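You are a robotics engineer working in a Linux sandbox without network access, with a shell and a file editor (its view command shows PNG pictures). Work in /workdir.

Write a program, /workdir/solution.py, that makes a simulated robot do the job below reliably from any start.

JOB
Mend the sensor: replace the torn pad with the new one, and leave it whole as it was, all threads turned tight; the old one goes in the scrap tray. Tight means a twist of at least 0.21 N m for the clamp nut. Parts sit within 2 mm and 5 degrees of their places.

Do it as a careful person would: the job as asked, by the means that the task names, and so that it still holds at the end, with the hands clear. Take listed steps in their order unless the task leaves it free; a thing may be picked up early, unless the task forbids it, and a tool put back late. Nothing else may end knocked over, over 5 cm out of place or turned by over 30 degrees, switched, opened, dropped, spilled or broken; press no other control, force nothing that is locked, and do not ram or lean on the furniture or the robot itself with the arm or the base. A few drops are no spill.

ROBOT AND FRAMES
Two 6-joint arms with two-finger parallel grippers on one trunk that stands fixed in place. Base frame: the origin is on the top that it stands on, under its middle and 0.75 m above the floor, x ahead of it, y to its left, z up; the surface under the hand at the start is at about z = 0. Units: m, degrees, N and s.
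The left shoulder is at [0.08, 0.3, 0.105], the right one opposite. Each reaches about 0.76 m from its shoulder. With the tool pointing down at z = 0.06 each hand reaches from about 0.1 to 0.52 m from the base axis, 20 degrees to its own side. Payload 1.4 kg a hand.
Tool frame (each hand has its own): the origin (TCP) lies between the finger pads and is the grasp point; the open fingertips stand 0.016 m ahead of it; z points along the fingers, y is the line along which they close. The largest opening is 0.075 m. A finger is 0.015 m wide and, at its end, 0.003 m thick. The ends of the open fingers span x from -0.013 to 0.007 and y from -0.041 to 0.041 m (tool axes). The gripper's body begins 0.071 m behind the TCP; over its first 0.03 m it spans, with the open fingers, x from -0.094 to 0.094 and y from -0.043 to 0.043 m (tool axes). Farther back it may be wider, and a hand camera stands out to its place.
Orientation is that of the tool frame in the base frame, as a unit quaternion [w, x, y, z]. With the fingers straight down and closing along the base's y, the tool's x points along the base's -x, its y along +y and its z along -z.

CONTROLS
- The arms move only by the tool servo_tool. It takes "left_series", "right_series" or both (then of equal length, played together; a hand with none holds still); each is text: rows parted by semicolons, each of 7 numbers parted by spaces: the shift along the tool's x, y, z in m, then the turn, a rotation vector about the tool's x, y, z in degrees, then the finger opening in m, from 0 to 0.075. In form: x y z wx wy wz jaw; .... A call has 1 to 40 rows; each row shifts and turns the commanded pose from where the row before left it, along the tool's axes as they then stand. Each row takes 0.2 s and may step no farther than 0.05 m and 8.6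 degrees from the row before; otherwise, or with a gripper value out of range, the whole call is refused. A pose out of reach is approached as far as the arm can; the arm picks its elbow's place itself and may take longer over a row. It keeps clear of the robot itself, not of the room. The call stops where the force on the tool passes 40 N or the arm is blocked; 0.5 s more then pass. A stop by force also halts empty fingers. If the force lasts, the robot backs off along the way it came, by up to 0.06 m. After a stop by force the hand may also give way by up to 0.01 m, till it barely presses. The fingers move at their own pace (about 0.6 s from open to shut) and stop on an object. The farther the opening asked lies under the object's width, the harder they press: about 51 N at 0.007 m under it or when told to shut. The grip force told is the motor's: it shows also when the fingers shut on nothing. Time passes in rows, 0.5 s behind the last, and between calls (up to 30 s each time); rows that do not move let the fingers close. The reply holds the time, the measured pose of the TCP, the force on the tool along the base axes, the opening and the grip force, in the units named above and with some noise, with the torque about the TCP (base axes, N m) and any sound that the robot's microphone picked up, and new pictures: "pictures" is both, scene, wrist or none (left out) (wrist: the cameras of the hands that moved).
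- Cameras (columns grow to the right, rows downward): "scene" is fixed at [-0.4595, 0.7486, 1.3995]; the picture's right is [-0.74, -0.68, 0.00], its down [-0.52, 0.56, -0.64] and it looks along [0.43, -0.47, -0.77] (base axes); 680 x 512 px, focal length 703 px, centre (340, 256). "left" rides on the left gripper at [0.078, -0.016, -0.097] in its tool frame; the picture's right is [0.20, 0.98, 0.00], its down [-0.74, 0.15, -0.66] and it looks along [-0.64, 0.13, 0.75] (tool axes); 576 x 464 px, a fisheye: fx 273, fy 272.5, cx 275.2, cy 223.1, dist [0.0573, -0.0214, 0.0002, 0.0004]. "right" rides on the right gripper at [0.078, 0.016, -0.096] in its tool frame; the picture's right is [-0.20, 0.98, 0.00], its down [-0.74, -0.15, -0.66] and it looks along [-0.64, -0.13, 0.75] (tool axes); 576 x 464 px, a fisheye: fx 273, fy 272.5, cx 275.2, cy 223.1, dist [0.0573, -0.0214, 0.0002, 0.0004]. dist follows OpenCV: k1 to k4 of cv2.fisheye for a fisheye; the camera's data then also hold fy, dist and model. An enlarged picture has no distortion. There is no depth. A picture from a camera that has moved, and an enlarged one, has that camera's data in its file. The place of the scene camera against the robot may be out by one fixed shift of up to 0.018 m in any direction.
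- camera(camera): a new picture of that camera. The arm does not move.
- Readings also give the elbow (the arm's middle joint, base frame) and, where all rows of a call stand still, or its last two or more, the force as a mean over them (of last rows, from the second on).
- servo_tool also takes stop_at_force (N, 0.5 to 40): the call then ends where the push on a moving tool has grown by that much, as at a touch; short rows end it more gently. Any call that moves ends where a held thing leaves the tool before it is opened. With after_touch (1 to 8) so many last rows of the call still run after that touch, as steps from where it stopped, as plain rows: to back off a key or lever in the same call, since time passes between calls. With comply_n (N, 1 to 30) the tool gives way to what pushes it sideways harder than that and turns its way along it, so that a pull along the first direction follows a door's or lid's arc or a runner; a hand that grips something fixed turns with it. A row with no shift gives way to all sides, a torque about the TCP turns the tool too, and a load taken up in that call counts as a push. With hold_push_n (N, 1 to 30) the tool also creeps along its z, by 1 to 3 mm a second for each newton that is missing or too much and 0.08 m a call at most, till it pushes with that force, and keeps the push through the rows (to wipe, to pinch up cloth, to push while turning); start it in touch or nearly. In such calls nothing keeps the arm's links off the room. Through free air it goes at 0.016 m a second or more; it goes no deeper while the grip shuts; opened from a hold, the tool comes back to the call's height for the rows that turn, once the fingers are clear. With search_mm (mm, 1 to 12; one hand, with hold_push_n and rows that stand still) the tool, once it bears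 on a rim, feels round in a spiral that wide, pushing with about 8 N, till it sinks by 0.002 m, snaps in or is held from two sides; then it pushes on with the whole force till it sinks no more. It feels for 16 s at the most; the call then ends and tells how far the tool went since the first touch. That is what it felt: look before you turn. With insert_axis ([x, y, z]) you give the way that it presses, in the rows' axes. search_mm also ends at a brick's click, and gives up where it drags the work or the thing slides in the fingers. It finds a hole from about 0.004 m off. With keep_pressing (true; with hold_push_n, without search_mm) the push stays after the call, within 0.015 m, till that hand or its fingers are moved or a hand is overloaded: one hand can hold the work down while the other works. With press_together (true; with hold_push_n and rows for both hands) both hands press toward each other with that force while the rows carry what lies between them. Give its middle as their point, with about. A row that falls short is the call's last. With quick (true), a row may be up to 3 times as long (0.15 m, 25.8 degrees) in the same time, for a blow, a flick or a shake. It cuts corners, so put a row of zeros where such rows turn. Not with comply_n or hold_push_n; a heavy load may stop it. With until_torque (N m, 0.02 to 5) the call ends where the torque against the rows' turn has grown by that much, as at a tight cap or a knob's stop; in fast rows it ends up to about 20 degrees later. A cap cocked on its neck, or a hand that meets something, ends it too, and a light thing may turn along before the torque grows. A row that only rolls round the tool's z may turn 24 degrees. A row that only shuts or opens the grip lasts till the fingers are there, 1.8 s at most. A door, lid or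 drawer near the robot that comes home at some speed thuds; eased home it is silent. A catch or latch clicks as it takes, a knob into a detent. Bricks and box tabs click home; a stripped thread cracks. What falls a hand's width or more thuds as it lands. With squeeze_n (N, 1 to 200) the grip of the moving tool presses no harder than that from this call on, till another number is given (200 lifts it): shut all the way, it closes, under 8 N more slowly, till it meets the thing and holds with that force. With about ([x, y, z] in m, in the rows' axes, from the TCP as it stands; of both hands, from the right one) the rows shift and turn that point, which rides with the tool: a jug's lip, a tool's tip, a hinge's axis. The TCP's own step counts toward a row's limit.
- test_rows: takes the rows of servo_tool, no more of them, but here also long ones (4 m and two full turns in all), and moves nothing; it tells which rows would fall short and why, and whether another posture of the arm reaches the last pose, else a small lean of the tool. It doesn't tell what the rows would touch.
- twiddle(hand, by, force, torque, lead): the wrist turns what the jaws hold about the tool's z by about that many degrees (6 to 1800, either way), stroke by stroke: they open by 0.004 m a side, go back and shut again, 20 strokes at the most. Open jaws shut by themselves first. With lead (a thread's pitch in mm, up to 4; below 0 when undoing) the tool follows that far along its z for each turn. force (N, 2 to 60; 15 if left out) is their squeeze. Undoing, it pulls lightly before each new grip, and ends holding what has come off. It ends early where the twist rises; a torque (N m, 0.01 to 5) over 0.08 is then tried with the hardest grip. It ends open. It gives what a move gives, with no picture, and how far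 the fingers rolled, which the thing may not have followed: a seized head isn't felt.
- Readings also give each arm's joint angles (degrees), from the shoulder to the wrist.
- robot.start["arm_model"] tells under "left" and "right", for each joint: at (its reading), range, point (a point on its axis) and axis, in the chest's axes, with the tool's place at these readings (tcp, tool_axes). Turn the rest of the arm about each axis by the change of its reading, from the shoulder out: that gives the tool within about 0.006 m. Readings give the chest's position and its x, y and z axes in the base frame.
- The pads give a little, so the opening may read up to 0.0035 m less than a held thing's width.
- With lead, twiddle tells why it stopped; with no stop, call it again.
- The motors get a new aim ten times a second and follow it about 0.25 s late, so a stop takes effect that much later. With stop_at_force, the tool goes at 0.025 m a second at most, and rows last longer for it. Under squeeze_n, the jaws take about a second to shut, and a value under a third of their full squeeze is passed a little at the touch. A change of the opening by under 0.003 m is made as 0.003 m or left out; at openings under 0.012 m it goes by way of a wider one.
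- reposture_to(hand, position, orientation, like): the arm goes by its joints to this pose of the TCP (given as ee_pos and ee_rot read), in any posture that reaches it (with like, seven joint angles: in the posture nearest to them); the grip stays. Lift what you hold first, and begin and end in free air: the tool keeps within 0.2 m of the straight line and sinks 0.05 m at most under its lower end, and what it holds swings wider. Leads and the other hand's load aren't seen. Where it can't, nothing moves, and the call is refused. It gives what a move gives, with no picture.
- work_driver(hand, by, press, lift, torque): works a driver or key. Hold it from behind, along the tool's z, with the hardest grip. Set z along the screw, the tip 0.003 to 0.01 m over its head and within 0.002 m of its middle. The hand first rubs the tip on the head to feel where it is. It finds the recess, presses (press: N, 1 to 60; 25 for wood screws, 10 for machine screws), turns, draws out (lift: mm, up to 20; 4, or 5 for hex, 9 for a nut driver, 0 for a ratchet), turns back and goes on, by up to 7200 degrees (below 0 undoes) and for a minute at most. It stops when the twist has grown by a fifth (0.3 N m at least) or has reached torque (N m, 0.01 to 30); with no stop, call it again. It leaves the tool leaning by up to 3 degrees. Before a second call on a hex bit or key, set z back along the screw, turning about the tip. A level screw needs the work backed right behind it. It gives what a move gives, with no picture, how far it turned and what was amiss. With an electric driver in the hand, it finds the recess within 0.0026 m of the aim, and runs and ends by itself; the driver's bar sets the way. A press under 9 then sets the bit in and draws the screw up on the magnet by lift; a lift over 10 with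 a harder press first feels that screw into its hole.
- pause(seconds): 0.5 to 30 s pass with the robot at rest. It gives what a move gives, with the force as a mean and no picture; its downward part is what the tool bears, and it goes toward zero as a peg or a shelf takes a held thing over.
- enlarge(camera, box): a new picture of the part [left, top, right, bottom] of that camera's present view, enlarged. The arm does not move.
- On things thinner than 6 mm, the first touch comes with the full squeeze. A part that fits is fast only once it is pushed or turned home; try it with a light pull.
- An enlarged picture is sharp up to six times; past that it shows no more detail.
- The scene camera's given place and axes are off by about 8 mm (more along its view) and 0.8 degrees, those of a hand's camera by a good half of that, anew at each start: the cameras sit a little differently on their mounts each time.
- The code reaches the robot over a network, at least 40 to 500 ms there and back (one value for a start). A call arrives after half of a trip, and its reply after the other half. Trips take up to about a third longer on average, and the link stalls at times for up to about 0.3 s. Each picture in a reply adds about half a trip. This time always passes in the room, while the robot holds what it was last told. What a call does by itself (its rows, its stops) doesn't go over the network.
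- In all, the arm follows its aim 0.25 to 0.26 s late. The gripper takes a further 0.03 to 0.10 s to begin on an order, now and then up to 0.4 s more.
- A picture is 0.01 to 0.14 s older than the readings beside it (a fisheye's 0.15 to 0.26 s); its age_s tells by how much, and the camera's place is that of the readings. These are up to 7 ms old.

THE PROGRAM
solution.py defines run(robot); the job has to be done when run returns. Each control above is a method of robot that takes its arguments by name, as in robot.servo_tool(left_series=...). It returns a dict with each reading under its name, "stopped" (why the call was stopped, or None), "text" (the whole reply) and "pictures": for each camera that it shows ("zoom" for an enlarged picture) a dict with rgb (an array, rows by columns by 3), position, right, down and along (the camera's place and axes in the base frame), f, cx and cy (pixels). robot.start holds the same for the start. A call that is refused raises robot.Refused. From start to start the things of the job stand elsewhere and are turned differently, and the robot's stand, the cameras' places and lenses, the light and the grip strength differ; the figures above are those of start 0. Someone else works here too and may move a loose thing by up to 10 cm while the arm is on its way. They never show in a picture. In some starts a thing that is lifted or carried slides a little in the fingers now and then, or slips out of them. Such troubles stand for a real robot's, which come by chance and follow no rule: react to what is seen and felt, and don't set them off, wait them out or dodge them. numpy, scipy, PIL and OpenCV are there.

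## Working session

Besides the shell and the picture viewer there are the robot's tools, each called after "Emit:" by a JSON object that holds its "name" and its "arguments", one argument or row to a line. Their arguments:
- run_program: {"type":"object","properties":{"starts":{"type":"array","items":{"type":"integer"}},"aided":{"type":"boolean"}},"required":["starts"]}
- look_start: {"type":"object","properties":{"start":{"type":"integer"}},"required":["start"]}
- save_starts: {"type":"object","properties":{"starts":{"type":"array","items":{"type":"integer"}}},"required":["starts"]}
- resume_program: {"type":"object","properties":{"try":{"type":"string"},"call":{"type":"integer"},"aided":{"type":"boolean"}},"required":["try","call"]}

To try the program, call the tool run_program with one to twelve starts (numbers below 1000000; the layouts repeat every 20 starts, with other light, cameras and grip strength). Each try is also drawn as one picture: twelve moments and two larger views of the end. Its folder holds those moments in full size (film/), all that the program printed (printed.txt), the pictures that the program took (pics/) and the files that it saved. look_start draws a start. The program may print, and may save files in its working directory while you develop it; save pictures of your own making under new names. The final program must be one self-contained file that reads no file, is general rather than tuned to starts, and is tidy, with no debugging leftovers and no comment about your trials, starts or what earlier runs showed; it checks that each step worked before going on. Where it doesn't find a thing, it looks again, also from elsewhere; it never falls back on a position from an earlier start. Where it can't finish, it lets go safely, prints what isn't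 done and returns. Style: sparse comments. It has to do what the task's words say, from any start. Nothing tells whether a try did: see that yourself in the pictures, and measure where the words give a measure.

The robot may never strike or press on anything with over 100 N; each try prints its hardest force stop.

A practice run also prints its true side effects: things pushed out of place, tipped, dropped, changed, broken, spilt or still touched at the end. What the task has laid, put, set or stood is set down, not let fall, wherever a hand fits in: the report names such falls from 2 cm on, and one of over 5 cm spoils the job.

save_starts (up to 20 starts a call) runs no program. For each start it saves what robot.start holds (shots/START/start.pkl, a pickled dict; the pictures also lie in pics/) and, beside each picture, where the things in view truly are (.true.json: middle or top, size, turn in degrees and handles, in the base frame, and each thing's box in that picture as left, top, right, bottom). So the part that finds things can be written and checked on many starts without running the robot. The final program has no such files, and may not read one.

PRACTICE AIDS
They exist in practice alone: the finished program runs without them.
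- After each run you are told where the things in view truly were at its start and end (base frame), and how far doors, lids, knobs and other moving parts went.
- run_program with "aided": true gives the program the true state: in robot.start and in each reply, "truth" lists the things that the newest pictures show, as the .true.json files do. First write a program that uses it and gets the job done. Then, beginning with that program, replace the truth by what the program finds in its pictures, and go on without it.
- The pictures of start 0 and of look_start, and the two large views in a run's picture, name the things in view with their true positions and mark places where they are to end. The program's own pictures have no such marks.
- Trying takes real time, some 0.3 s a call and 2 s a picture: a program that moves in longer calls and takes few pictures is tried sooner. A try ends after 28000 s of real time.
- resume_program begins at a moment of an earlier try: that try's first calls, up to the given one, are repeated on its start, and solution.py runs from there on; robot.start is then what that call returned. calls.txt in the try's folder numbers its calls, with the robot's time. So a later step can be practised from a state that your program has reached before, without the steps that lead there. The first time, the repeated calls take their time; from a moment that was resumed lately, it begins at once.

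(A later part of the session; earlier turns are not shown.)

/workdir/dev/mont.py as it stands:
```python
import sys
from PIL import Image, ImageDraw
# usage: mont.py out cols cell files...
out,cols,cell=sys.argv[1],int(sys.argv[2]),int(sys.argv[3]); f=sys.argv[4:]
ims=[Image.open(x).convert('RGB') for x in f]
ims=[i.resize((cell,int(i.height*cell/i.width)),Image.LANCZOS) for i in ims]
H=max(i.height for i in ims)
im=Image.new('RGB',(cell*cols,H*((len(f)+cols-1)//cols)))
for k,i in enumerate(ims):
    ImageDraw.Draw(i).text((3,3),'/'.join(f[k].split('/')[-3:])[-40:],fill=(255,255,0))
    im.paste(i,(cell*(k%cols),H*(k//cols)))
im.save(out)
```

Emit:
{"name": "run_program", "arguments": {
  "starts": [210,211,212,213,214,215,216,217,218,219,220,221]
}}

```text
start 210: the program ran to its end; ended at 1274 s after 762 calls; force stops 0; side effects: none; picture: runs/044_start210/film.png
truly, at the start (base frame, m): touch sensor middle [0.279, 0.006, 0.032], turned -32.0 degrees; pad middle [0.278, 0.362, 0.017], turned -130.0 degrees; clamp frame middle [0.279, 0.006, 0.052], turned -32.0 degrees; clamp nut middle [0.24, 0.03, 0.063], turned -32.0 degrees; clamp nut middle [0.318, -0.018, 0.063], turned -32.0 degrees; torn pad middle [0.279, 0.006, 0.052], turned -32.0 degrees; scrap top [0.346, -0.21, 0.004], turned -106.0 degrees; kitting board middle [0.294, 0.311, 0.004], turned -124.0 degrees; scrap tray middle [0.346, -0.21, 0.013], turned -106.0 degrees; small white box middle [0.481, 0.451, 0.034], turned -90.0 degrees; leaflet middle [0.519, 0.127, 0.133], turned -91.0 degrees; violet test lamp middle [0.436, -0.486, 0.042], turned 142.0 degrees; test lamp switch middle [0.417, -0.511, 0.03], turned to 7.0 degrees (shut -7.0, open 7.0); tracker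 power switch middle [0.445, -0.65, 0.051], turned to -7.0 degrees (shut -7.0, open 7.0); blue marker box middle [0.665, -0.57, 0.034], turned -102.0 degrees; log key middle [0.445, -0.7, 0.048], slid to -0.0 (shut 0.0, open 0.005)
truly, at the end (base frame, m): touch sensor middle [0.28, 0.006, 0.032], turned -31.0 degrees; pad middle [0.281, 0.006, 0.052], turned 149.0 degrees; clamp frame middle [0.281, 0.006, 0.051], turned -31.0 degrees; clamp nut middle [0.241, 0.03, 0.063], turned -17.0 degrees; clamp nut middle [0.319, -0.018, 0.063], turned 84.0 degrees; torn pad middle [0.345, -0.21, 0.013], turned -119.0 degrees; scrap top [0.346, -0.21, 0.004], turned -106.0 degrees; kitting board middle [0.294, 0.311, 0.004], turned -124.0 degrees; test lamp switch middle [0.417, -0.511, 0.03], turned to 7.0 degrees (shut -7.0, open 7.0); violet test lamp middle [0.436, -0.486, 0.042], turned 142.0 degrees; grey lead middle [0.076, -0.594, 0.011]; scrap tray middle [0.346, -0.21, 0.013], turned -106.0 degrees; small white box middle [0.481, 0.451, 0.034], turned -90.0 degrees; tracker power switch middle [0.445, -0.65, 0.051], turned to -7.0 degrees (shut -7.0, open 7.0); grey plug middle [-0.022, -0.57, 0.015], turned -90.0 degrees; yellow lead middle [0.075, -0.688, 0.011]
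truly, parts that move: test lamp switch turns from -7 (shut) to 7 (open) degrees: 7 at the start, 7 to 7 on the way, 7 at the end; tracker power switch turns from -7 (shut) to 7 (open) degrees: -7 at the start, -7 to -7 on the way, -7 at the end; log key slides from 0 (shut) to 5 (open) mm: -0 at the start, -0 to -0 on the way, -0 at the end; table scale tare button slides from 0 (shut) to 2 (open) mm: -0 at the start, -0 to -0 on the way, -0 at the end; mailer box lid turns from 0 (shut) to 125 (open) degrees: -0 at the start, -0 to -0 on the way, -0 at the end
Looking again: the clamp nut slipped out of the fingers
Looking again: the clamp nut is not where it was
Looking again: the clamp nut lies badly in the fingers
The sensor is mended.

start 211: the program ran to its end; ended at 1368 s after 730 calls; force stops 0; side effects: none; picture: runs/044_start211/film.png
truly, at the start (base frame, m): touch sensor middle [0.357, 0.054, 0.032], turned -82.0 degrees; pad middle [0.405, 0.238, 0.009], turned 77.0 degrees; clamp frame middle [0.357, 0.054, 0.052], turned -82.0 degrees; clamp nut middle [0.35, 0.1, 0.063], turned -82.0 degrees; clamp nut middle [0.363, 0.009, 0.063], turned -82.0 degrees; torn pad middle [0.357, 0.054, 0.052], turned -82.0 degrees; scrap top [0.323, -0.255, 0.004], turned -128.0 degrees; scrap tray middle [0.323, -0.255, 0.013], turned -128.0 degrees; kitting board middle [0.298, 0.381, 0.004], turned -73.0 degrees; small white box middle [0.531, 0.451, 0.034], turned -90.0 degrees; violet test lamp middle [0.486, -0.486, 0.042], turned 142.0 degrees; test lamp switch middle [0.467, -0.511, 0.03], turned to 7.0 degrees (shut -7.0, open 7.0); leaflet middle [0.563, 0.001, 0.133], turned -93.0 degrees; tracker power switch middle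 [0.495, -0.65, 0.051], turned to -7.0 degrees (shut -7.0, open 7.0); log key middle [0.495, -0.7, 0.048], slid to -0.0 (shut 0.0, open 0.005)
truly, at the end (base frame, m): touch sensor middle [0.357, 0.054, 0.032], turned -82.0 degrees; pad middle [0.357, 0.055, 0.052], turned 98.0 degrees; clamp frame middle [0.357, 0.055, 0.051], turned -82.0 degrees; clamp nut middle [0.35, 0.1, 0.063], turned -1.0 degrees; clamp nut middle [0.363, 0.009, 0.063], turned 26.0 degrees; torn pad middle [0.327, -0.255, 0.013], turned -179.0 degrees; scrap top [0.323, -0.255, 0.004], turned -128.0 degrees; kitting board middle [0.298, 0.381, 0.004], turned -73.0 degrees; grey lead middle [0.126, -0.594, 0.011]; scrap tray middle [0.323, -0.255, 0.013], turned -128.0 degrees; grey plug middle [0.028, -0.57, 0.015], turned -90.0 degrees; violet test lamp middle [0.486, -0.486, 0.042], turned 142.0 degrees; grey plug middle [0.028, -0.618, 0.015], turned -90.0 degrees; yellow lead middle [0.125, -0.688, 0.011]; table scale tare button middle [0.244, 0.72, 0.019], slid to -0.0 (shut 0.0, open 0.002); small white box middle [0.531, 0.451, 0.034], turned -90.0 degrees
truly, parts that move: test lamp switch turns from -7 (shut) to 7 (open) degrees: 7 at the start, 7 to 7 on the way, 7 at the end; tracker power switch turns from -7 (shut) to 7 (open) degrees: -7 at the start, -7 to -7 on the way, -7 at the end; log key slides from 0 (shut) to 5 (open) mm: -0 at the start, -0 to -0 on the way, -0 at the end; table scale tare button slides from 0 (shut) to 2 (open) mm: -0 at the start, -0 to -0 on the way, -0 at the end; calibration key slides from 0 (shut) to 5 (open) mm: -0 at the start, -0 to -0 on the way, -0 at the end; mailer box lid turns from 0 (shut) to 125 (open) degrees: -0 at the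 start, -0 to -0 on the way, -0 at the end
Looking again: the clamp nut does not go in
The sensor is mended.

start 212: the program ran to its end; ended at 1433 s after 892 calls; force stops 0; side effects: none; picture: runs/044_start212/film.png
truly, at the start (base frame, m): touch sensor middle [0.164, -0.037, 0.032], turned -60.0 degrees; pad middle [0.272, 0.297, 0.017], turned 62.0 degrees; clamp frame middle [0.164, -0.037, 0.052], turned -60.0 degrees; clamp nut middle [0.141, 0.003, 0.063], turned -60.0 degrees; clamp nut middle [0.187, -0.077, 0.063], turned -60.0 degrees; torn pad middle [0.164, -0.037, 0.052], turned -60.0 degrees; scrap top [0.315, -0.282, 0.004], turned -94.0 degrees; scrap tray middle [0.315, -0.282, 0.013], turned -94.0 degrees; small white box middle [0.481, 0.401, 0.034], turned -90.0 degrees; kitting board middle [0.263, 0.225, 0.004], turned -99.0 degrees; violet test lamp middle [0.436, -0.536, 0.042], turned 142.0 degrees; test lamp switch middle [0.417, -0.561, 0.03], turned to 7.0 degrees (shut -7.0, open 7.0); leaflet middle [0.509, -0.014, 0.133], turned -92.0 degrees; mailer box lid middle [0.74, -0.097, 0.075], turned to -0.0 degrees (shut 0.0, open 125.0); tracker power switch middle [0.445, -0.7, 0.051], turned to -7.0 degrees (shut -7.0, open 7.0); blue marker box middle [0.665, -0.62, 0.034], turned -102.0 degrees
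truly, at the end (base frame, m): touch sensor middle [0.167, -0.036, 0.032], turned -58.0 degrees; pad middle [0.167, -0.036, 0.052], turned -58.0 degrees; clamp frame middle [0.167, -0.035, 0.051], turned -58.0 degrees; clamp nut middle [0.142, 0.003, 0.063], turned 90.0 degrees; clamp nut middle [0.191, -0.075, 0.063], turned -120.0 degrees; torn pad middle [0.317, -0.282, 0.013], turned -119.0 degrees; scrap top [0.315, -0.282, 0.004], turned -94.0 degrees; scrap tray middle [0.315, -0.282, 0.013], turned -94.0 degrees; test lamp switch middle [0.417, -0.561, 0.03], turned to 7.0 degrees (shut -7.0, open 7.0); violet test lamp middle [0.436, -0.536, 0.042], turned 142.0 degrees; table scale tare button middle [0.194, 0.67, 0.019], slid to -0.0 (shut 0.0, open 0.002); kitting board middle [0.263, 0.225, 0.004], turned -99.0 degrees; small white box middle [0.481, 0.401, 0.034], turned -90.0 degrees; grey lead middle [0.076, -0.644, 0.011]; table scale middle [0.28, 0.725, 0.009], turned -90.0 degrees; grey plug middle [-0.022, -0.62, 0.015], turned -90.0 degrees
truly, parts that move: test lamp switch turns from -7 (shut) to 7 (open) degrees: 7 at the start, 7 to 7 on the way, 7 at the end; mailer box lid turns from 0 (shut) to 125 (open) degrees: -0 at the start, -0 to -0 on the way, -0 at the end; tracker power switch turns from -7 (shut) to 7 (open) degrees: -7 at the start, -7 to -7 on the way, -7 at the end; table scale tare button slides from 0 (shut) to 2 (open) mm: -0 at the start, -0 to -0 on the way, -0 at the end
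The sensor is mended.

start 213: the program ran to its end; ended at 1236 s after 623 calls; force stops 0; side effects: none; picture: runs/044_start213/film.png
truly, at the start (base frame, m): touch sensor middle [0.378, -0.008, 0.032], turned -102.0 degrees; pad middle [0.299, 0.254, 0.017], turned -100.0 degrees; clamp frame middle [0.378, -0.008, 0.052], turned -102.0 degrees; clamp nut middle [0.387, 0.037, 0.063], turned -102.0 degrees; clamp nut middle [0.368, -0.053, 0.063], turned -102.0 degrees; torn pad middle [0.378, -0.008, 0.052], turned -102.0 degrees; scrap top [0.406, -0.413, 0.004], turned -102.0 degrees; small white box middle [0.531, 0.301, 0.034], turned -90.0 degrees; scrap tray middle [0.406, -0.413, 0.013], turned -102.0 degrees; kitting board middle [0.306, 0.2, 0.004], turned -108.0 degrees; leaflet middle [0.575, -0.1, 0.133], turned -90.0 degrees; table scale middle [0.33, 0.625, 0.009], turned -90.0 degrees; violet test lamp middle [0.486, -0.636, 0.042], turned 142.0 degrees; test lamp switch middle [0.467, -0.661, 0.03], turned to 7.0 degrees (shut -7.0, open 7.0); mailer box lid middle [0.79, -0.197, 0.075], turned to -0.0 degrees (shut 0.0, open 125.0); red marker box middle [0.615, 0.64, 0.034], turned -76.0 degrees
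truly, at the end (base frame, m): touch sensor middle [0.378, -0.008, 0.032], turned -102.0 degrees; pad middle [0.378, -0.008, 0.052], turned 78.0 degrees; clamp frame middle [0.378, -0.008, 0.052], turned -103.0 degrees; clamp nut middle [0.289, 0.097, 0.008], turned -27.0 degrees; clamp nut middle [0.076, -0.077, 0.014], turned -6.0 degrees; torn pad middle [0.406, -0.414, 0.013], turned 88.0 degrees; scrap top [0.406, -0.413, 0.004], turned -102.0 degrees; scrap tray middle [0.406, -0.413, 0.013], turned -102.0 degrees; table scale middle [0.33, 0.625, 0.009], turned -90.0 degrees; kitting board middle [0.307, 0.2, 0.004], turned -109.0 degrees; small white box middle [0.531, 0.301, 0.034], turned -90.0 degrees; grey lead middle [0.126, -0.744, 0.011]; grey plug middle [0.028, -0.72, 0.015], turned -90.0 degrees; test lamp switch middle [0.467, -0.661, 0.03], turned to 7.0 degrees (shut -7.0, open 7.0); violet test lamp middle [0.486, -0.636, 0.042], turned 142.0 degrees; grey plug middle [0.028, -0.768, 0.015], turned -90.0 degrees
truly, parts that move: test lamp switch turns from -7 (shut) to 7 (open) degrees: 7 at the start, 7 to 7 on the way, 7 at the end; mailer box lid turns from 0 (shut) to 125 (open) degrees: -0 at the start, -0 to -0 on the way, -0 at the end; table scale tare button slides from 0 (shut) to 2 (open) mm: -0 at the start, -0 to -0 on the way, -0 at the end; tracker power switch turns from -7 (shut) to 7 (open) degrees: -7 at the start, -7 to -7 on the way, -7 at the end
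Looking again: the clamp nut slipped out of the fingers
Gave up: the clamp nut is out of reach. Not done: stand up the clamp nut, tighten the clamp nut, tighten the clamp nut, check the work.

start 214: the program ran to its end; ended at 1150 s after 717 calls; force stops 0; side effects: none; picture: runs/044_start214/film.png
truly, at the start (base frame, m): touch sensor middle [0.319, -0.003, 0.032], turned -28.0 degrees; pad middle [0.407, 0.337, 0.017], turned -95.0 degrees; clamp frame middle [0.319, -0.003, 0.052], turned -28.0 degrees; clamp nut middle [0.278, 0.018, 0.063], turned -28.0 degrees; clamp nut middle [0.359, -0.025, 0.063], turned -28.0 degrees; torn pad middle [0.319, -0.003, 0.052], turned -28.0 degrees; scrap top [0.364, -0.256, 0.004], turned -57.0 degrees; scrap tray middle [0.364, -0.256, 0.013], turned -57.0 degrees; kitting board middle [0.363, 0.348, 0.004], turned -80.0 degrees; small white box middle [0.531, 0.451, 0.034], turned -90.0 degrees; violet test lamp middle [0.486, -0.486, 0.042], turned 142.0 degrees; test lamp switch middle [0.467, -0.511, 0.03], turned to 7.0 degrees (shut -7.0, open 7.0); leaflet middle [0.561, 0.067, 0.133], turned -90.0 degrees; tracker power switch middle [0.495, -0.65, 0.051], turned to -7.0 degrees (shut -7.0, open 7.0); grey lead middle [0.126, -0.594, 0.011]; log key middle [0.495, -0.7, 0.048], slid to -0.0 (shut 0.0, open 0.005)
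truly, at the end (base frame, m): touch sensor middle [0.319, -0.003, 0.032], turned -28.0 degrees; pad middle [0.319, -0.003, 0.052], turned 153.0 degrees; clamp frame middle [0.32, -0.004, 0.051], turned -27.0 degrees; clamp nut middle [0.278, 0.018, 0.063], turned 145.0 degrees; clamp nut middle [0.36, -0.025, 0.063], turned -65.0 degrees; torn pad middle [0.365, -0.255, 0.013], turned -86.0 degrees; scrap top [0.364, -0.256, 0.004], turned -57.0 degrees; grey lead middle [0.126, -0.594, 0.011]; kitting board middle [0.363, 0.348, 0.004], turned -80.0 degrees; test lamp switch middle [0.467, -0.511, 0.03], turned to 7.0 degrees (shut -7.0, open 7.0); scrap tray middle [0.364, -0.256, 0.013], turned -57.0 degrees; violet test lamp middle [0.486, -0.486, 0.042], turned 142.0 degrees; grey plug middle [0.028, -0.57, 0.015], turned -90.0 degrees; yellow lead middle [0.125, -0.688, 0.011]; grey plug middle [0.028, -0.618, 0.015], turned -90.0 degrees; tracker power switch middle [0.495, -0.65, 0.051], turned to -7.0 degrees (shut -7.0, open 7.0)
truly, parts that move: test lamp switch turns from -7 (shut) to 7 (open) degrees: 7 at the start, 7 to 7 on the way, 7 at the end; tracker power switch turns from -7 (shut) to 7 (open) degrees: -7 at the start, -7 to -7 on the way, -7 at the end; log key slides from 0 (shut) to 5 (open) mm: -0 at the start, -0 to -0 on the way, -0 at the end; table scale tare button slides from 0 (shut) to 2 (open) mm: -0 at the start, -0 to -0 on the way, -0 at the end; mailer box lid turns from 0 (shut) to 125 (open) degrees: -0 at the start, -0 to -0 on the way, -0 at the end; calibration key slides from 0 (shut) to 5 (open) mm: -0 at the start, -0 to -0 on the way, -0 at the end
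Looking again: the clamp frame is not where it was
Looking again: the clamp frame does not go in
The sensor is mended.

start 215: the program ran to its end; ended at 1094 s after 681 calls; force stops 0; side effects: none; picture: runs/044_start215/film.png
truly, at the start (base frame, m): touch sensor middle [0.235, 0.011, 0.032], turned -65.0 degrees; pad middle [0.287, 0.405, 0.016], turned -14.0 degrees; clamp frame middle [0.235, 0.012, 0.052], turned -65.0 degrees; clamp nut middle [0.216, 0.053, 0.063], turned -65.0 degrees; clamp nut middle [0.254, -0.03, 0.063], turned -65.0 degrees; torn pad middle [0.235, 0.011, 0.052], turned -65.0 degrees; scrap top [0.325, -0.217, 0.004], turned -103.0 degrees; scrap tray middle [0.325, -0.217, 0.013], turned -103.0 degrees; kitting board middle [0.254, 0.312, 0.004], turned -68.0 degrees; leaflet middle [0.494, 0.122, 0.133], turned -92.0 degrees; small white box middle [0.481, 0.451, 0.034], turned -90.0 degrees; violet test lamp middle [0.436, -0.486, 0.042], turned 142.0 degrees; test lamp switch middle [0.417, -0.511, 0.03], turned to 7.0 degrees (shut -7.0, open 7.0); tracker power switch middle [0.445, -0.65, 0.051], turned to -7.0 degrees (shut -7.0, open 7.0); blue marker box middle [0.665, -0.57, 0.034], turned -102.0 degrees; log key middle [0.445, -0.7, 0.048], slid to -0.0 (shut 0.0, open 0.005)
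truly, at the end (base frame, m): touch sensor middle [0.236, 0.012, 0.032], turned -64.0 degrees; pad middle [0.236, 0.012, 0.052], turned -65.0 degrees; clamp frame middle [0.237, 0.011, 0.051], turned -65.0 degrees; clamp nut middle [0.216, 0.053, 0.063], turned -161.0 degrees; clamp nut middle [0.256, -0.03, 0.063], turned -67.0 degrees; torn pad middle [0.326, -0.216, 0.013], turned -121.0 degrees; scrap top [0.325, -0.217, 0.004], turned -103.0 degrees; kitting board middle [0.254, 0.312, 0.004], turned -68.0 degrees; test lamp switch middle [0.417, -0.511, 0.03], turned to 7.0 degrees (shut -7.0, open 7.0); grey lead middle [0.076, -0.594, 0.011]; violet test lamp middle [0.436, -0.486, 0.042], turned 142.0 degrees; small white box middle [0.481, 0.451, 0.034], turned -90.0 degrees; scrap tray middle [0.325, -0.217, 0.013], turned -103.0 degrees; grey plug middle [-0.022, -0.57, 0.015], turned -90.0 degrees; yellow lead middle [0.075, -0.688, 0.011]; grey plug middle [-0.022, -0.618, 0.015], turned -90.0 degrees
truly, parts that move: test lamp switch turns from -7 (shut) to 7 (open) degrees: 7 at the start, 7 to 7 on the way, 7 at the end; tracker power switch turns from -7 (shut) to 7 (open) degrees: -7 at the start, -7 to -7 on the way, -7 at the end; log key slides from 0 (shut) to 5 (open) mm: -0 at the start, -0 to -0 on the way, -0 at the end; table scale tare button slides from 0 (shut) to 2 (open) mm: -0 at the start, -0 to -0 on the way, -0 at the end; calibration key slides from 0 (shut) to 5 (open) mm: -0 at the start, -0 to -0 on the way, -0 at the end; record key slides from 0 (shut) to 5 (open) mm: -0 at the start, -0 to -0 on the way, -0 at the end; mailer box lid turns from 0 (shut) to 125 (open) degrees: -0 at the start, -0 to -0 on the way, -0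 at the end
The sensor is mended.

start 216: the program ran to its end; ended at 1163 s after 773 calls; force stops 0; side effects: none; picture: runs/044_start216/film.png
truly, at the start (base frame, m): touch sensor middle [0.332, -0.086, 0.032], turned -73.0 degrees; pad middle [0.293, 0.226, 0.017], turned 126.0 degrees; clamp frame middle [0.332, -0.086, 0.052], turned -73.0 degrees; clamp nut middle [0.318, -0.042, 0.063], turned -73.0 degrees; clamp nut middle [0.345, -0.13, 0.063], turned -73.0 degrees; torn pad middle [0.332, -0.086, 0.052], turned -73.0 degrees; scrap top [0.374, -0.302, 0.004], turned -71.0 degrees; scrap tray middle [0.374, -0.302, 0.013], turned -71.0 degrees; small white box middle [0.531, 0.351, 0.034], turned -90.0 degrees; kitting board middle [0.333, 0.195, 0.004], turned -108.0 degrees; leaflet middle [0.533, 0.011, 0.133], turned -90.0 degrees; violet test lamp middle [0.486, -0.586, 0.042], turned 142.0 degrees; test lamp switch middle [0.467, -0.611, 0.03], turned to 7.0 degrees (shut -7.0, open 7.0); table scale tare button middle [0.244, 0.62, 0.019], slid to -0.0 (shut 0.0, open 0.002); table scale middle [0.33, 0.675, 0.009], turned -90.0 degrees; mailer box lid middle [0.79, -0.147, 0.075], turned to -0.0 degrees (shut 0.0, open 125.0)
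truly, at the end (base frame, m): touch sensor middle [0.332, -0.085, 0.032], turned -73.0 degrees; pad middle [0.332, -0.085, 0.052], turned 107.0 degrees; clamp frame middle [0.332, -0.086, 0.051], turned -73.0 degrees; clamp nut middle [0.318, -0.041, 0.063], turned -117.0 degrees; clamp nut middle [0.346, -0.129, 0.063], turned -104.0 degrees; torn pad middle [0.376, -0.304, 0.013], turned 92.0 degrees; scrap top [0.374, -0.302, 0.004], turned -71.0 degrees; table scale tare button middle [0.244, 0.62, 0.019], slid to -0.0 (shut 0.0, open 0.002); scrap tray middle [0.374, -0.302, 0.013], turned -71.0 degrees; table scale middle [0.33, 0.675, 0.009], turned -90.0 degrees; kitting board middle [0.332, 0.195, 0.004], turned -108.0 degrees; grey lead middle [0.126, -0.694, 0.011]; test lamp switch middle [0.467, -0.611, 0.03], turned to 7.0 degrees (shut -7.0, open 7.0); violet test lamp middle [0.486, -0.586, 0.042], turned 142.0 degrees; grey plug middle [0.028, -0.67, 0.015], turned -90.0 degrees; small white box middle [0.531, 0.351, 0.034], turned -90.0 degrees
truly, parts that move: test lamp switch turns from -7 (shut) to 7 (open) degrees: 7 at the start, 7 to 7 on the way, 7 at the end; table scale tare button slides from 0 (shut) to 2 (open) mm: -0 at the start, -0 to -0 on the way, -0 at the end; mailer box lid turns from 0 (shut) to 125 (open) degrees: -0 at the start, -0 to -0 on the way, -0 at the end; tracker power switch turns from -7 (shut) to 7 (open) degrees: -7 at the start, -7 to -7 on the way, -7 at the end
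Looking again: the clamp frame does not go in
Looking again: the clamp frame does not go in
Looking again: the clamp nut is not where it was
The sensor is mended.

start 217: the program ran to its end; ended at 1354 s after 786 calls; force stops 0; side effects: none; picture: runs/044_start217/film.png
truly, at the start (base frame, m): touch sensor middle [0.263, 0.025, 0.032], turned -45.0 degrees; pad middle [0.261, 0.273, 0.017], turned 37.0 degrees; clamp frame middle [0.263, 0.025, 0.052], turned -45.0 degrees; clamp nut middle [0.23, 0.057, 0.063], turned -45.0 degrees; clamp nut middle [0.296, -0.007, 0.063], turned -45.0 degrees; torn pad middle [0.263, 0.025, 0.052], turned -45.0 degrees; scrap top [0.356, -0.33, 0.004], turned -72.0 degrees; scrap tray middle [0.356, -0.33, 0.013], turned -72.0 degrees; small white box middle [0.481, 0.401, 0.034], turned -90.0 degrees; kitting board middle [0.266, 0.331, 0.004], turned -106.0 degrees; violet test lamp middle [0.436, -0.536, 0.042], turned 142.0 degrees; test lamp switch middle [0.417, -0.561, 0.03], turned to 7.0 degrees (shut -7.0, open 7.0); leaflet middle [0.492, 0.023, 0.133], turned -93.0 degrees; mailer box lid middle [0.74, -0.097, 0.075], turned to -0.0 degrees (shut 0.0, open 125.0); tracker power switch middle [0.445, -0.7, 0.051], turned to -7.0 degrees (shut -7.0, open 7.0); blue marker box middle [0.665, -0.62, 0.034], turned -102.0 degrees
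truly, at the end (base frame, m): touch sensor middle [0.265, 0.025, 0.032], turned -43.0 degrees; pad middle [0.265, 0.026, 0.052], turned -43.0 degrees; clamp frame middle [0.265, 0.026, 0.051], turned -43.0 degrees; clamp nut middle [0.232, 0.057, 0.063], turned -144.0 degrees; clamp nut middle [0.299, -0.006, 0.063], turned 127.0 degrees; torn pad middle [0.356, -0.33, 0.013], turned -56.0 degrees; scrap top [0.356, -0.33, 0.004], turned -72.0 degrees; kitting board middle [0.266, 0.33, 0.004], turned -106.0 degrees; scrap tray middle [0.356, -0.33, 0.013], turned -72.0 degrees; test lamp switch middle [0.417, -0.561, 0.03], turned to 7.0 degrees (shut -7.0, open 7.0); violet test lamp middle [0.436, -0.536, 0.042], turned 142.0 degrees; table scale tare button middle [0.194, 0.67, 0.019], slid to -0.0 (shut 0.0, open 0.002); small white box middle [0.481, 0.401, 0.034], turned -90.0 degrees; grey lead middle [0.076, -0.644, 0.011]; table scale middle [0.28, 0.725, 0.009], turned -90.0 degrees; tracker power switch middle [0.445, -0.7, 0.051], turned to -7.0 degrees (shut -7.0, open 7.0)
truly, parts that move: test lamp switch turns from -7 (shut) to 7 (open) degrees: 7 at the start, 7 to 7 on the way, 7 at the end; mailer box lid turns from 0 (shut) to 125 (open) degrees: -0 at the start, -0 to -0 on the way, -0 at the end; tracker power switch turns from -7 (shut) to 7 (open) degrees: -7 at the start, -7 to -7 on the way, -7 at the end; table scale tare button slides from 0 (shut) to 2 (open) mm: -0 at the start, -0 to -0 on the way, -0 at the end; log key slides from 0 (shut) to 5 (open) mm: -0 at the start, -0 to -0 on the way, -0 at the end; calibration key slides from 0 (shut) to 5 (open) mm: -0 at the start, -0 to -0 on the way, -0 at the end
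Looking again: the clamp nut lies badly in the fingers
The sensor is mended.

start 218: the program ran to its end; ended at 1056 s after 668 calls; force stops 0; side effects: none; picture: runs/044_start218/film.png
truly, at the start (base frame, m): touch sensor middle [0.287, 0.086, 0.032], turned -146.0 degrees; pad middle [0.378, 0.377, 0.009], turned -23.0 degrees; clamp frame middle [0.287, 0.086, 0.052], turned -146.0 degrees; clamp nut middle [0.324, 0.112, 0.063], turned -146.0 degrees; clamp nut middle [0.249, 0.06, 0.063], turned -146.0 degrees; torn pad middle [0.287, 0.086, 0.052], turned -146.0 degrees; scrap top [0.319, -0.299, 0.004], turned -98.0 degrees; kitting board middle [0.377, 0.273, 0.004], turned -90.0 degrees; scrap tray middle [0.319, -0.299, 0.013], turned -98.0 degrees; small white box middle [0.481, 0.401, 0.034], turned -90.0 degrees; leaflet middle [0.507, -0.102, 0.133], turned -90.0 degrees; violet test lamp middle [0.436, -0.536, 0.042], turned 142.0 degrees; test lamp switch middle [0.417, -0.561, 0.03], turned to 7.0 degrees (shut -7.0, open 7.0); mailer box lid middle [0.74, -0.097, 0.075], turned to -0.0 degrees (shut 0.0, open 125.0); tracker power switch middle [0.445, -0.7, 0.051], turned to -7.0 degrees (shut -7.0, open 7.0); blue marker box middle [0.665, -0.62, 0.034], turned -102.0 degrees
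truly, at the end (base frame, m): touch sensor middle [0.287, 0.085, 0.032], turned -146.0 degrees; pad middle [0.287, 0.085, 0.052], turned -146.0 degrees; clamp frame middle [0.287, 0.085, 0.051], turned -145.0 degrees; clamp nut middle [0.325, 0.111, 0.063], turned 117.0 degrees; clamp nut middle [0.249, 0.059, 0.063], turned 114.0 degrees; torn pad middle [0.32, -0.301, 0.013], turned 180.0 degrees; scrap top [0.319, -0.299, 0.004], turned -98.0 degrees; scrap tray middle [0.319, -0.299, 0.013], turned -98.0 degrees; test lamp switch middle [0.417, -0.561, 0.03], turned to 7.0 degrees (shut -7.0, open 7.0); table scale tare button middle [0.194, 0.67, 0.019], slid to -0.0 (shut 0.0, open 0.002); violet test lamp middle [0.436, -0.536, 0.042], turned 142.0 degrees; kitting board middle [0.377, 0.273, 0.004], turned -90.0 degrees; small white box middle [0.481, 0.401, 0.034], turned -90.0 degrees; grey lead middle [0.076, -0.644, 0.011]; table scale middle [0.28, 0.725, 0.009], turned -90.0 degrees; grey plug middle [-0.022, -0.62, 0.015], turned -90.0 degrees
truly, parts that move: test lamp switch turns from -7 (shut) to 7 (open) degrees: 7 at the start, 7 to 7 on the way, 7 at the end; mailer box lid turns from 0 (shut) to 125 (open) degrees: -0 at the start, -0 to -0 on the way, -0 at the end; tracker power switch turns from -7 (shut) to 7 (open) degrees: -7 at the start, -7 to -7 on the way, -7 at the end; log key slides from 0 (shut) to 5 (open) mm: -0 at the start, -0 to -0 on the way, -0 at the end; table scale tare button slides from 0 (shut) to 2 (open) mm: -0 at the start, -0 to -0 on the way, -0 at the end; calibration key slides from 0 (shut) to 5 (open) mm: -0 at the start, -0 to -0 on the way, -0 at the end
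The sensor is mended.

start 219: the program ran to its end; ended at 1246 s after 763 calls; force stops 0; side effects: none; picture: runs/044_start219/film.png
truly, at the start (base frame, m): touch sensor middle [0.237, 0.004, 0.032], turned -124.0 degrees; pad middle [0.309, 0.238, 0.017], turned 47.0 degrees; clamp frame middle [0.237, 0.004, 0.052], turned -124.0 degrees; clamp nut middle [0.263, 0.042, 0.063], turned -124.0 degrees; clamp nut middle [0.212, -0.035, 0.063], turned -124.0 degrees; torn pad middle [0.237, 0.004, 0.052], turned -124.0 degrees; scrap top [0.448, -0.297, 0.004], turned -89.0 degrees; scrap tray middle [0.448, -0.297, 0.013], turned -89.0 degrees; kitting board middle [0.292, 0.283, 0.004], turned -93.0 degrees; small white box middle [0.531, 0.351, 0.034], turned -90.0 degrees; violet test lamp middle [0.486, -0.586, 0.042], turned 142.0 degrees; leaflet middle [0.551, 0.014, 0.133], turned -89.0 degrees; test lamp switch middle [0.467, -0.611, 0.03], turned to 7.0 degrees (shut -7.0, open 7.0); table scale middle [0.33, 0.675, 0.009], turned -90.0 degrees; mailer box lid middle [0.79, -0.147, 0.075], turned to -0.0 degrees (shut 0.0, open 125.0)
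truly, at the end (base frame, m): touch sensor middle [0.237, 0.004, 0.032], turned -124.0 degrees; pad middle [0.237, 0.005, 0.052], turned -124.0 degrees; clamp frame middle [0.238, 0.005, 0.051], turned -124.0 degrees; clamp nut middle [0.263, 0.042, 0.063], turned 16.0 degrees; clamp nut middle [0.212, -0.034, 0.063], turned -134.0 degrees; torn pad middle [0.445, -0.3, 0.013], turned 89.0 degrees; scrap top [0.448, -0.297, 0.004], turned -89.0 degrees; kitting board middle [0.293, 0.282, 0.004], turned -93.0 degrees; table scale tare button middle [0.244, 0.62, 0.019], slid to -0.0 (shut 0.0, open 0.002); grey lead middle [0.126, -0.694, 0.011]; table scale middle [0.33, 0.675, 0.009], turned -90.0 degrees; scrap tray middle [0.448, -0.297, 0.013], turned -89.0 degrees; grey plug middle [0.028, -0.67, 0.015], turned -90.0 degrees; test lamp switch middle [0.467, -0.611, 0.03], turned to 7.0 degrees (shut -7.0, open 7.0); small white box middle [0.531, 0.351, 0.034], turned -90.0 degrees; violet test lamp middle [0.486, -0.586, 0.042], turned 142.0 degrees
truly, parts that move: test lamp switch turns from -7 (shut) to 7 (open) degrees: 7 at the start, 7 to 7 on the way, 7 at the end; mailer box lid turns from 0 (shut) to 125 (open) degrees: -0 at the start, -0 to -0 on the way, -0 at the end; tracker power switch turns from -7 (shut) to 7 (open) degrees: -7 at the start, -7 to -7 on the way, -7 at the end; table scale tare button slides from 0 (shut) to 2 (open) mm: -0 at the start, -0 to -0 on the way, -0 at the end
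Looking again: the clamp frame does not go in
Looking again: the clamp frame does not go in
The sensor is mended.

start 220: the program ran to its end; ended at 1358 s after 833 calls; force stops 0; side effects: none; picture: runs/044_start220/film.png
truly, at the start (base frame, m): touch sensor middle [0.192, 0.065, 0.032], turned -124.0 degrees; pad middle [0.277, 0.241, 0.013], turned 3.0 degrees; clamp frame middle [0.192, 0.065, 0.052], turned -124.0 degrees; clamp nut middle [0.218, 0.103, 0.063], turned -124.0 degrees; clamp nut middle [0.166, 0.027, 0.063], turned -124.0 degrees; torn pad middle [0.192, 0.065, 0.052], turned -124.0 degrees; scrap top [0.271, -0.248, 0.004], turned -104.0 degrees; kitting board middle [0.279, 0.354, 0.004], turned -121.0 degrees; scrap tray middle [0.271, -0.248, 0.013], turned -104.0 degrees; small white box middle [0.481, 0.451, 0.034], turned -90.0 degrees; violet test lamp middle [0.436, -0.486, 0.042], turned 142.0 degrees; test lamp switch middle [0.417, -0.511, 0.03], turned to 7.0 degrees (shut -7.0, open 7.0); leaflet middle [0.502, -0.047, 0.133], turned -88.0 degrees; tracker power switch middle [0.445, -0.65, 0.051], turned to -7.0 degrees (shut -7.0, open 7.0); log key middle [0.445, -0.7, 0.048], slid to -0.0 (shut 0.0, open 0.005); mailer box lid middle [0.74, -0.047, 0.075], turned to -0.0 degrees (shut 0.0, open 125.0)
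truly, at the end (base frame, m): touch sensor middle [0.192, 0.066, 0.032], turned -126.0 degrees; pad middle [0.192, 0.065, 0.052], turned -126.0 degrees; clamp frame middle [0.192, 0.065, 0.051], turned -126.0 degrees; clamp nut middle [0.219, 0.103, 0.063], turned -45.0 degrees; clamp nut middle [0.165, 0.028, 0.063], turned -75.0 degrees; torn pad middle [0.272, -0.248, 0.013], turned 177.0 degrees; scrap top [0.271, -0.248, 0.004], turned -104.0 degrees; kitting board middle [0.279, 0.355, 0.004], turned -121.0 degrees; grey lead middle [0.076, -0.594, 0.011]; scrap tray middle [0.271, -0.248, 0.013], turned -104.0 degrees; test lamp switch middle [0.417, -0.511, 0.03], turned to 7.0 degrees (shut -7.0, open 7.0); small white box middle [0.481, 0.451, 0.034], turned -90.0 degrees; violet test lamp middle [0.436, -0.486, 0.042], turned 142.0 degrees; grey plug middle [-0.022, -0.57, 0.015], turned -90.0 degrees; yellow lead middle [0.075, -0.688, 0.011]; grey plug middle [-0.022, -0.618, 0.015], turned -90.0 degrees
truly, parts that move: test lamp switch turns from -7 (shut) to 7 (open) degrees: 7 at the start, 7 to 7 on the way, 7 at the end; tracker power switch turns from -7 (shut) to 7 (open) degrees: -7 at the start, -7 to -7 on the way, -7 at the end; log key slides from 0 (shut) to 5 (open) mm: -0 at the start, -0 to -0 on the way, -0 at the end; mailer box lid turns from 0 (shut) to 125 (open) degrees: -0 at the start, -0 to -0 on the way, -0 at the end; calibration key slides from 0 (shut) to 5 (open) mm: -0 at the start, -0 to -0 on the way, -0 at the end; record key slides from 0 (shut) to 5 (open) mm: -0 at the start, -0 to -0 on the way, -0 at the end; table scale tare button slides from 0 (shut) to 2 (open) mm: -0 at the start, -0 to -0 on the way,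 -0 at the end
Looking again: the clamp nut slipped out of the fingers
The sensor is mended.

start 221: the program ran to its end; ended at 1143 s after 676 calls; force stops 0; side effects: none; picture: runs/044_start221/film.png
truly, at the start (base frame, m): touch sensor middle [0.265, 0.044, 0.032], turned -73.0 degrees; pad middle [0.337, 0.244, 0.017], turned 40.0 degrees; clamp frame middle [0.265, 0.044, 0.052], turned -73.0 degrees; clamp nut middle [0.252, 0.087, 0.063], turned -73.0 degrees; clamp nut middle [0.279, 0.0, 0.063], turned -73.0 degrees; torn pad middle [0.265, 0.044, 0.052], turned -73.0 degrees; scrap top [0.369, -0.233, 0.004], turned -106.0 degrees; kitting board middle [0.373, 0.248, 0.004], turned -90.0 degrees; scrap tray middle [0.369, -0.233, 0.013], turned -106.0 degrees; small white box middle [0.531, 0.401, 0.034], turned -90.0 degrees; leaflet middle [0.565, 0.089, 0.133], turned -91.0 degrees; violet test lamp middle [0.486, -0.536, 0.042], turned 142.0 degrees; test lamp switch middle [0.467, -0.561, 0.03], turned to 7.0 degrees (shut -7.0, open 7.0); tracker power switch middle [0.495, -0.7, 0.051], turned to -7.0 degrees (shut -7.0, open 7.0); mailer box lid middle [0.79, -0.097, 0.075], turned to -0.0 degrees (shut 0.0, open 125.0)
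truly, at the end (base frame, m): touch sensor middle [0.266, 0.043, 0.032], turned -73.0 degrees; pad middle [0.266, 0.044, 0.052], turned -72.0 degrees; clamp frame middle [0.266, 0.044, 0.051], turned -72.0 degrees; clamp nut middle [0.252, 0.087, 0.063], turned 127.0 degrees; clamp nut middle [0.279, -0.001, 0.063], turned -15.0 degrees; torn pad middle [0.369, -0.235, 0.013], turned -88.0 degrees; scrap top [0.369, -0.233, 0.004], turned -106.0 degrees; grey lead middle [0.126, -0.644, 0.011]; table scale tare button middle [0.244, 0.67, 0.019], slid to -0.0 (shut 0.0, open 0.002); test lamp switch middle [0.467, -0.561, 0.03], turned to 7.0 degrees (shut -7.0, open 7.0); scrap tray middle [0.369, -0.233, 0.013], turned -106.0 degrees; kitting board middle [0.373, 0.248, 0.004], turned -90.0 degrees; violet test lamp middle [0.486, -0.536, 0.042], turned 142.0 degrees; grey plug middle [0.028, -0.62, 0.015], turned -90.0 degrees; grey plug middle [0.028, -0.668, 0.015], turned -90.0 degrees; yellow lead middle [0.125, -0.738, 0.011]
truly, parts that move: test lamp switch turns from -7 (shut) to 7 (open) degrees: 7 at the start, 7 to 7 on the way, 7 at the end; tracker power switch turns from -7 (shut) to 7 (open) degrees: -7 at the start, -7 to -7 on the way, -7 at the end; mailer box lid turns from 0 (shut) to 125 (open) degrees: -0 at the start, -0 to -0 on the way, -0 at the end; table scale tare button slides from 0 (shut) to 2 (open) mm: -0 at the start, -0 to -0 on the way, -0 at the end
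The sensor is mended.
```

```bash
cd /workdir; ls runs/044_start213/pics | sort -V | tail -12; tail -45 runs/044_start213/calls.txt | tr '\n' ';'; python dev/mont.py pics/m.png 4 330 $(ls runs/044_start213/pics/*.png | sort -V | tail -12)
```

```text
672_left.json
672_left.png
673_zoom.json
673_zoom.png
674_zoom.json
674_zoom.png
675_zoom.json
675_zoom.png
676_zoom.json
676_zoom.png
678_zoom.json
678_zoom.png
579 1068.2 s servo_tool;580 1069.6 s servo_tool;581 1070.9 s servo_tool;582 1072.4 s servo_tool;583 1073.8 s servo_tool;584 1075.3 s servo_tool;585 1076.7 s servo_tool;586 1078.1 s servo_tool;587 1080.8 s servo_tool;588 1083.0 s servo_tool;589 1084.6 s servo_tool;590 1087.8 s servo_tool;591 1088.3 s camera;592 1103.6 s enlarge;593 1106.5 s enlarge;594 1110.1 s enlarge;595 1113.3 s enlarge;596 1119.2 s servo_tool;597 1119.7 s camera;598 1132.9 s enlarge;599 1136.4 s enlarge;600 1139.7 s enlarge;601 1142.8 s enlarge;602 1151.5 s servo_tool;603 1151.9 s camera;604 1165.2 s enlarge;605 1171.6 s servo_tool;606 1172.1 s enlarge;607 1178.8 s servo_tool;608 1179.3 s enlarge;609 1182.7 s enlarge;610 1186.1 s enlarge;611 1187.0 s enlarge;612 1197.6 s servo_tool;613 1202.1 s servo_tool;614 1202.6 s camera;615 1213.1 s enlarge;616 1214.0 s enlarge;617 1217.2 s enlarge;618 1220.3 s enlarge;619 1226.1 s servo_tool;620 1226.6 s enlarge;621 1228.2 s servo_tool;622 1234.4 s servo_tool;623 1235.6 s servo_tool;
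```

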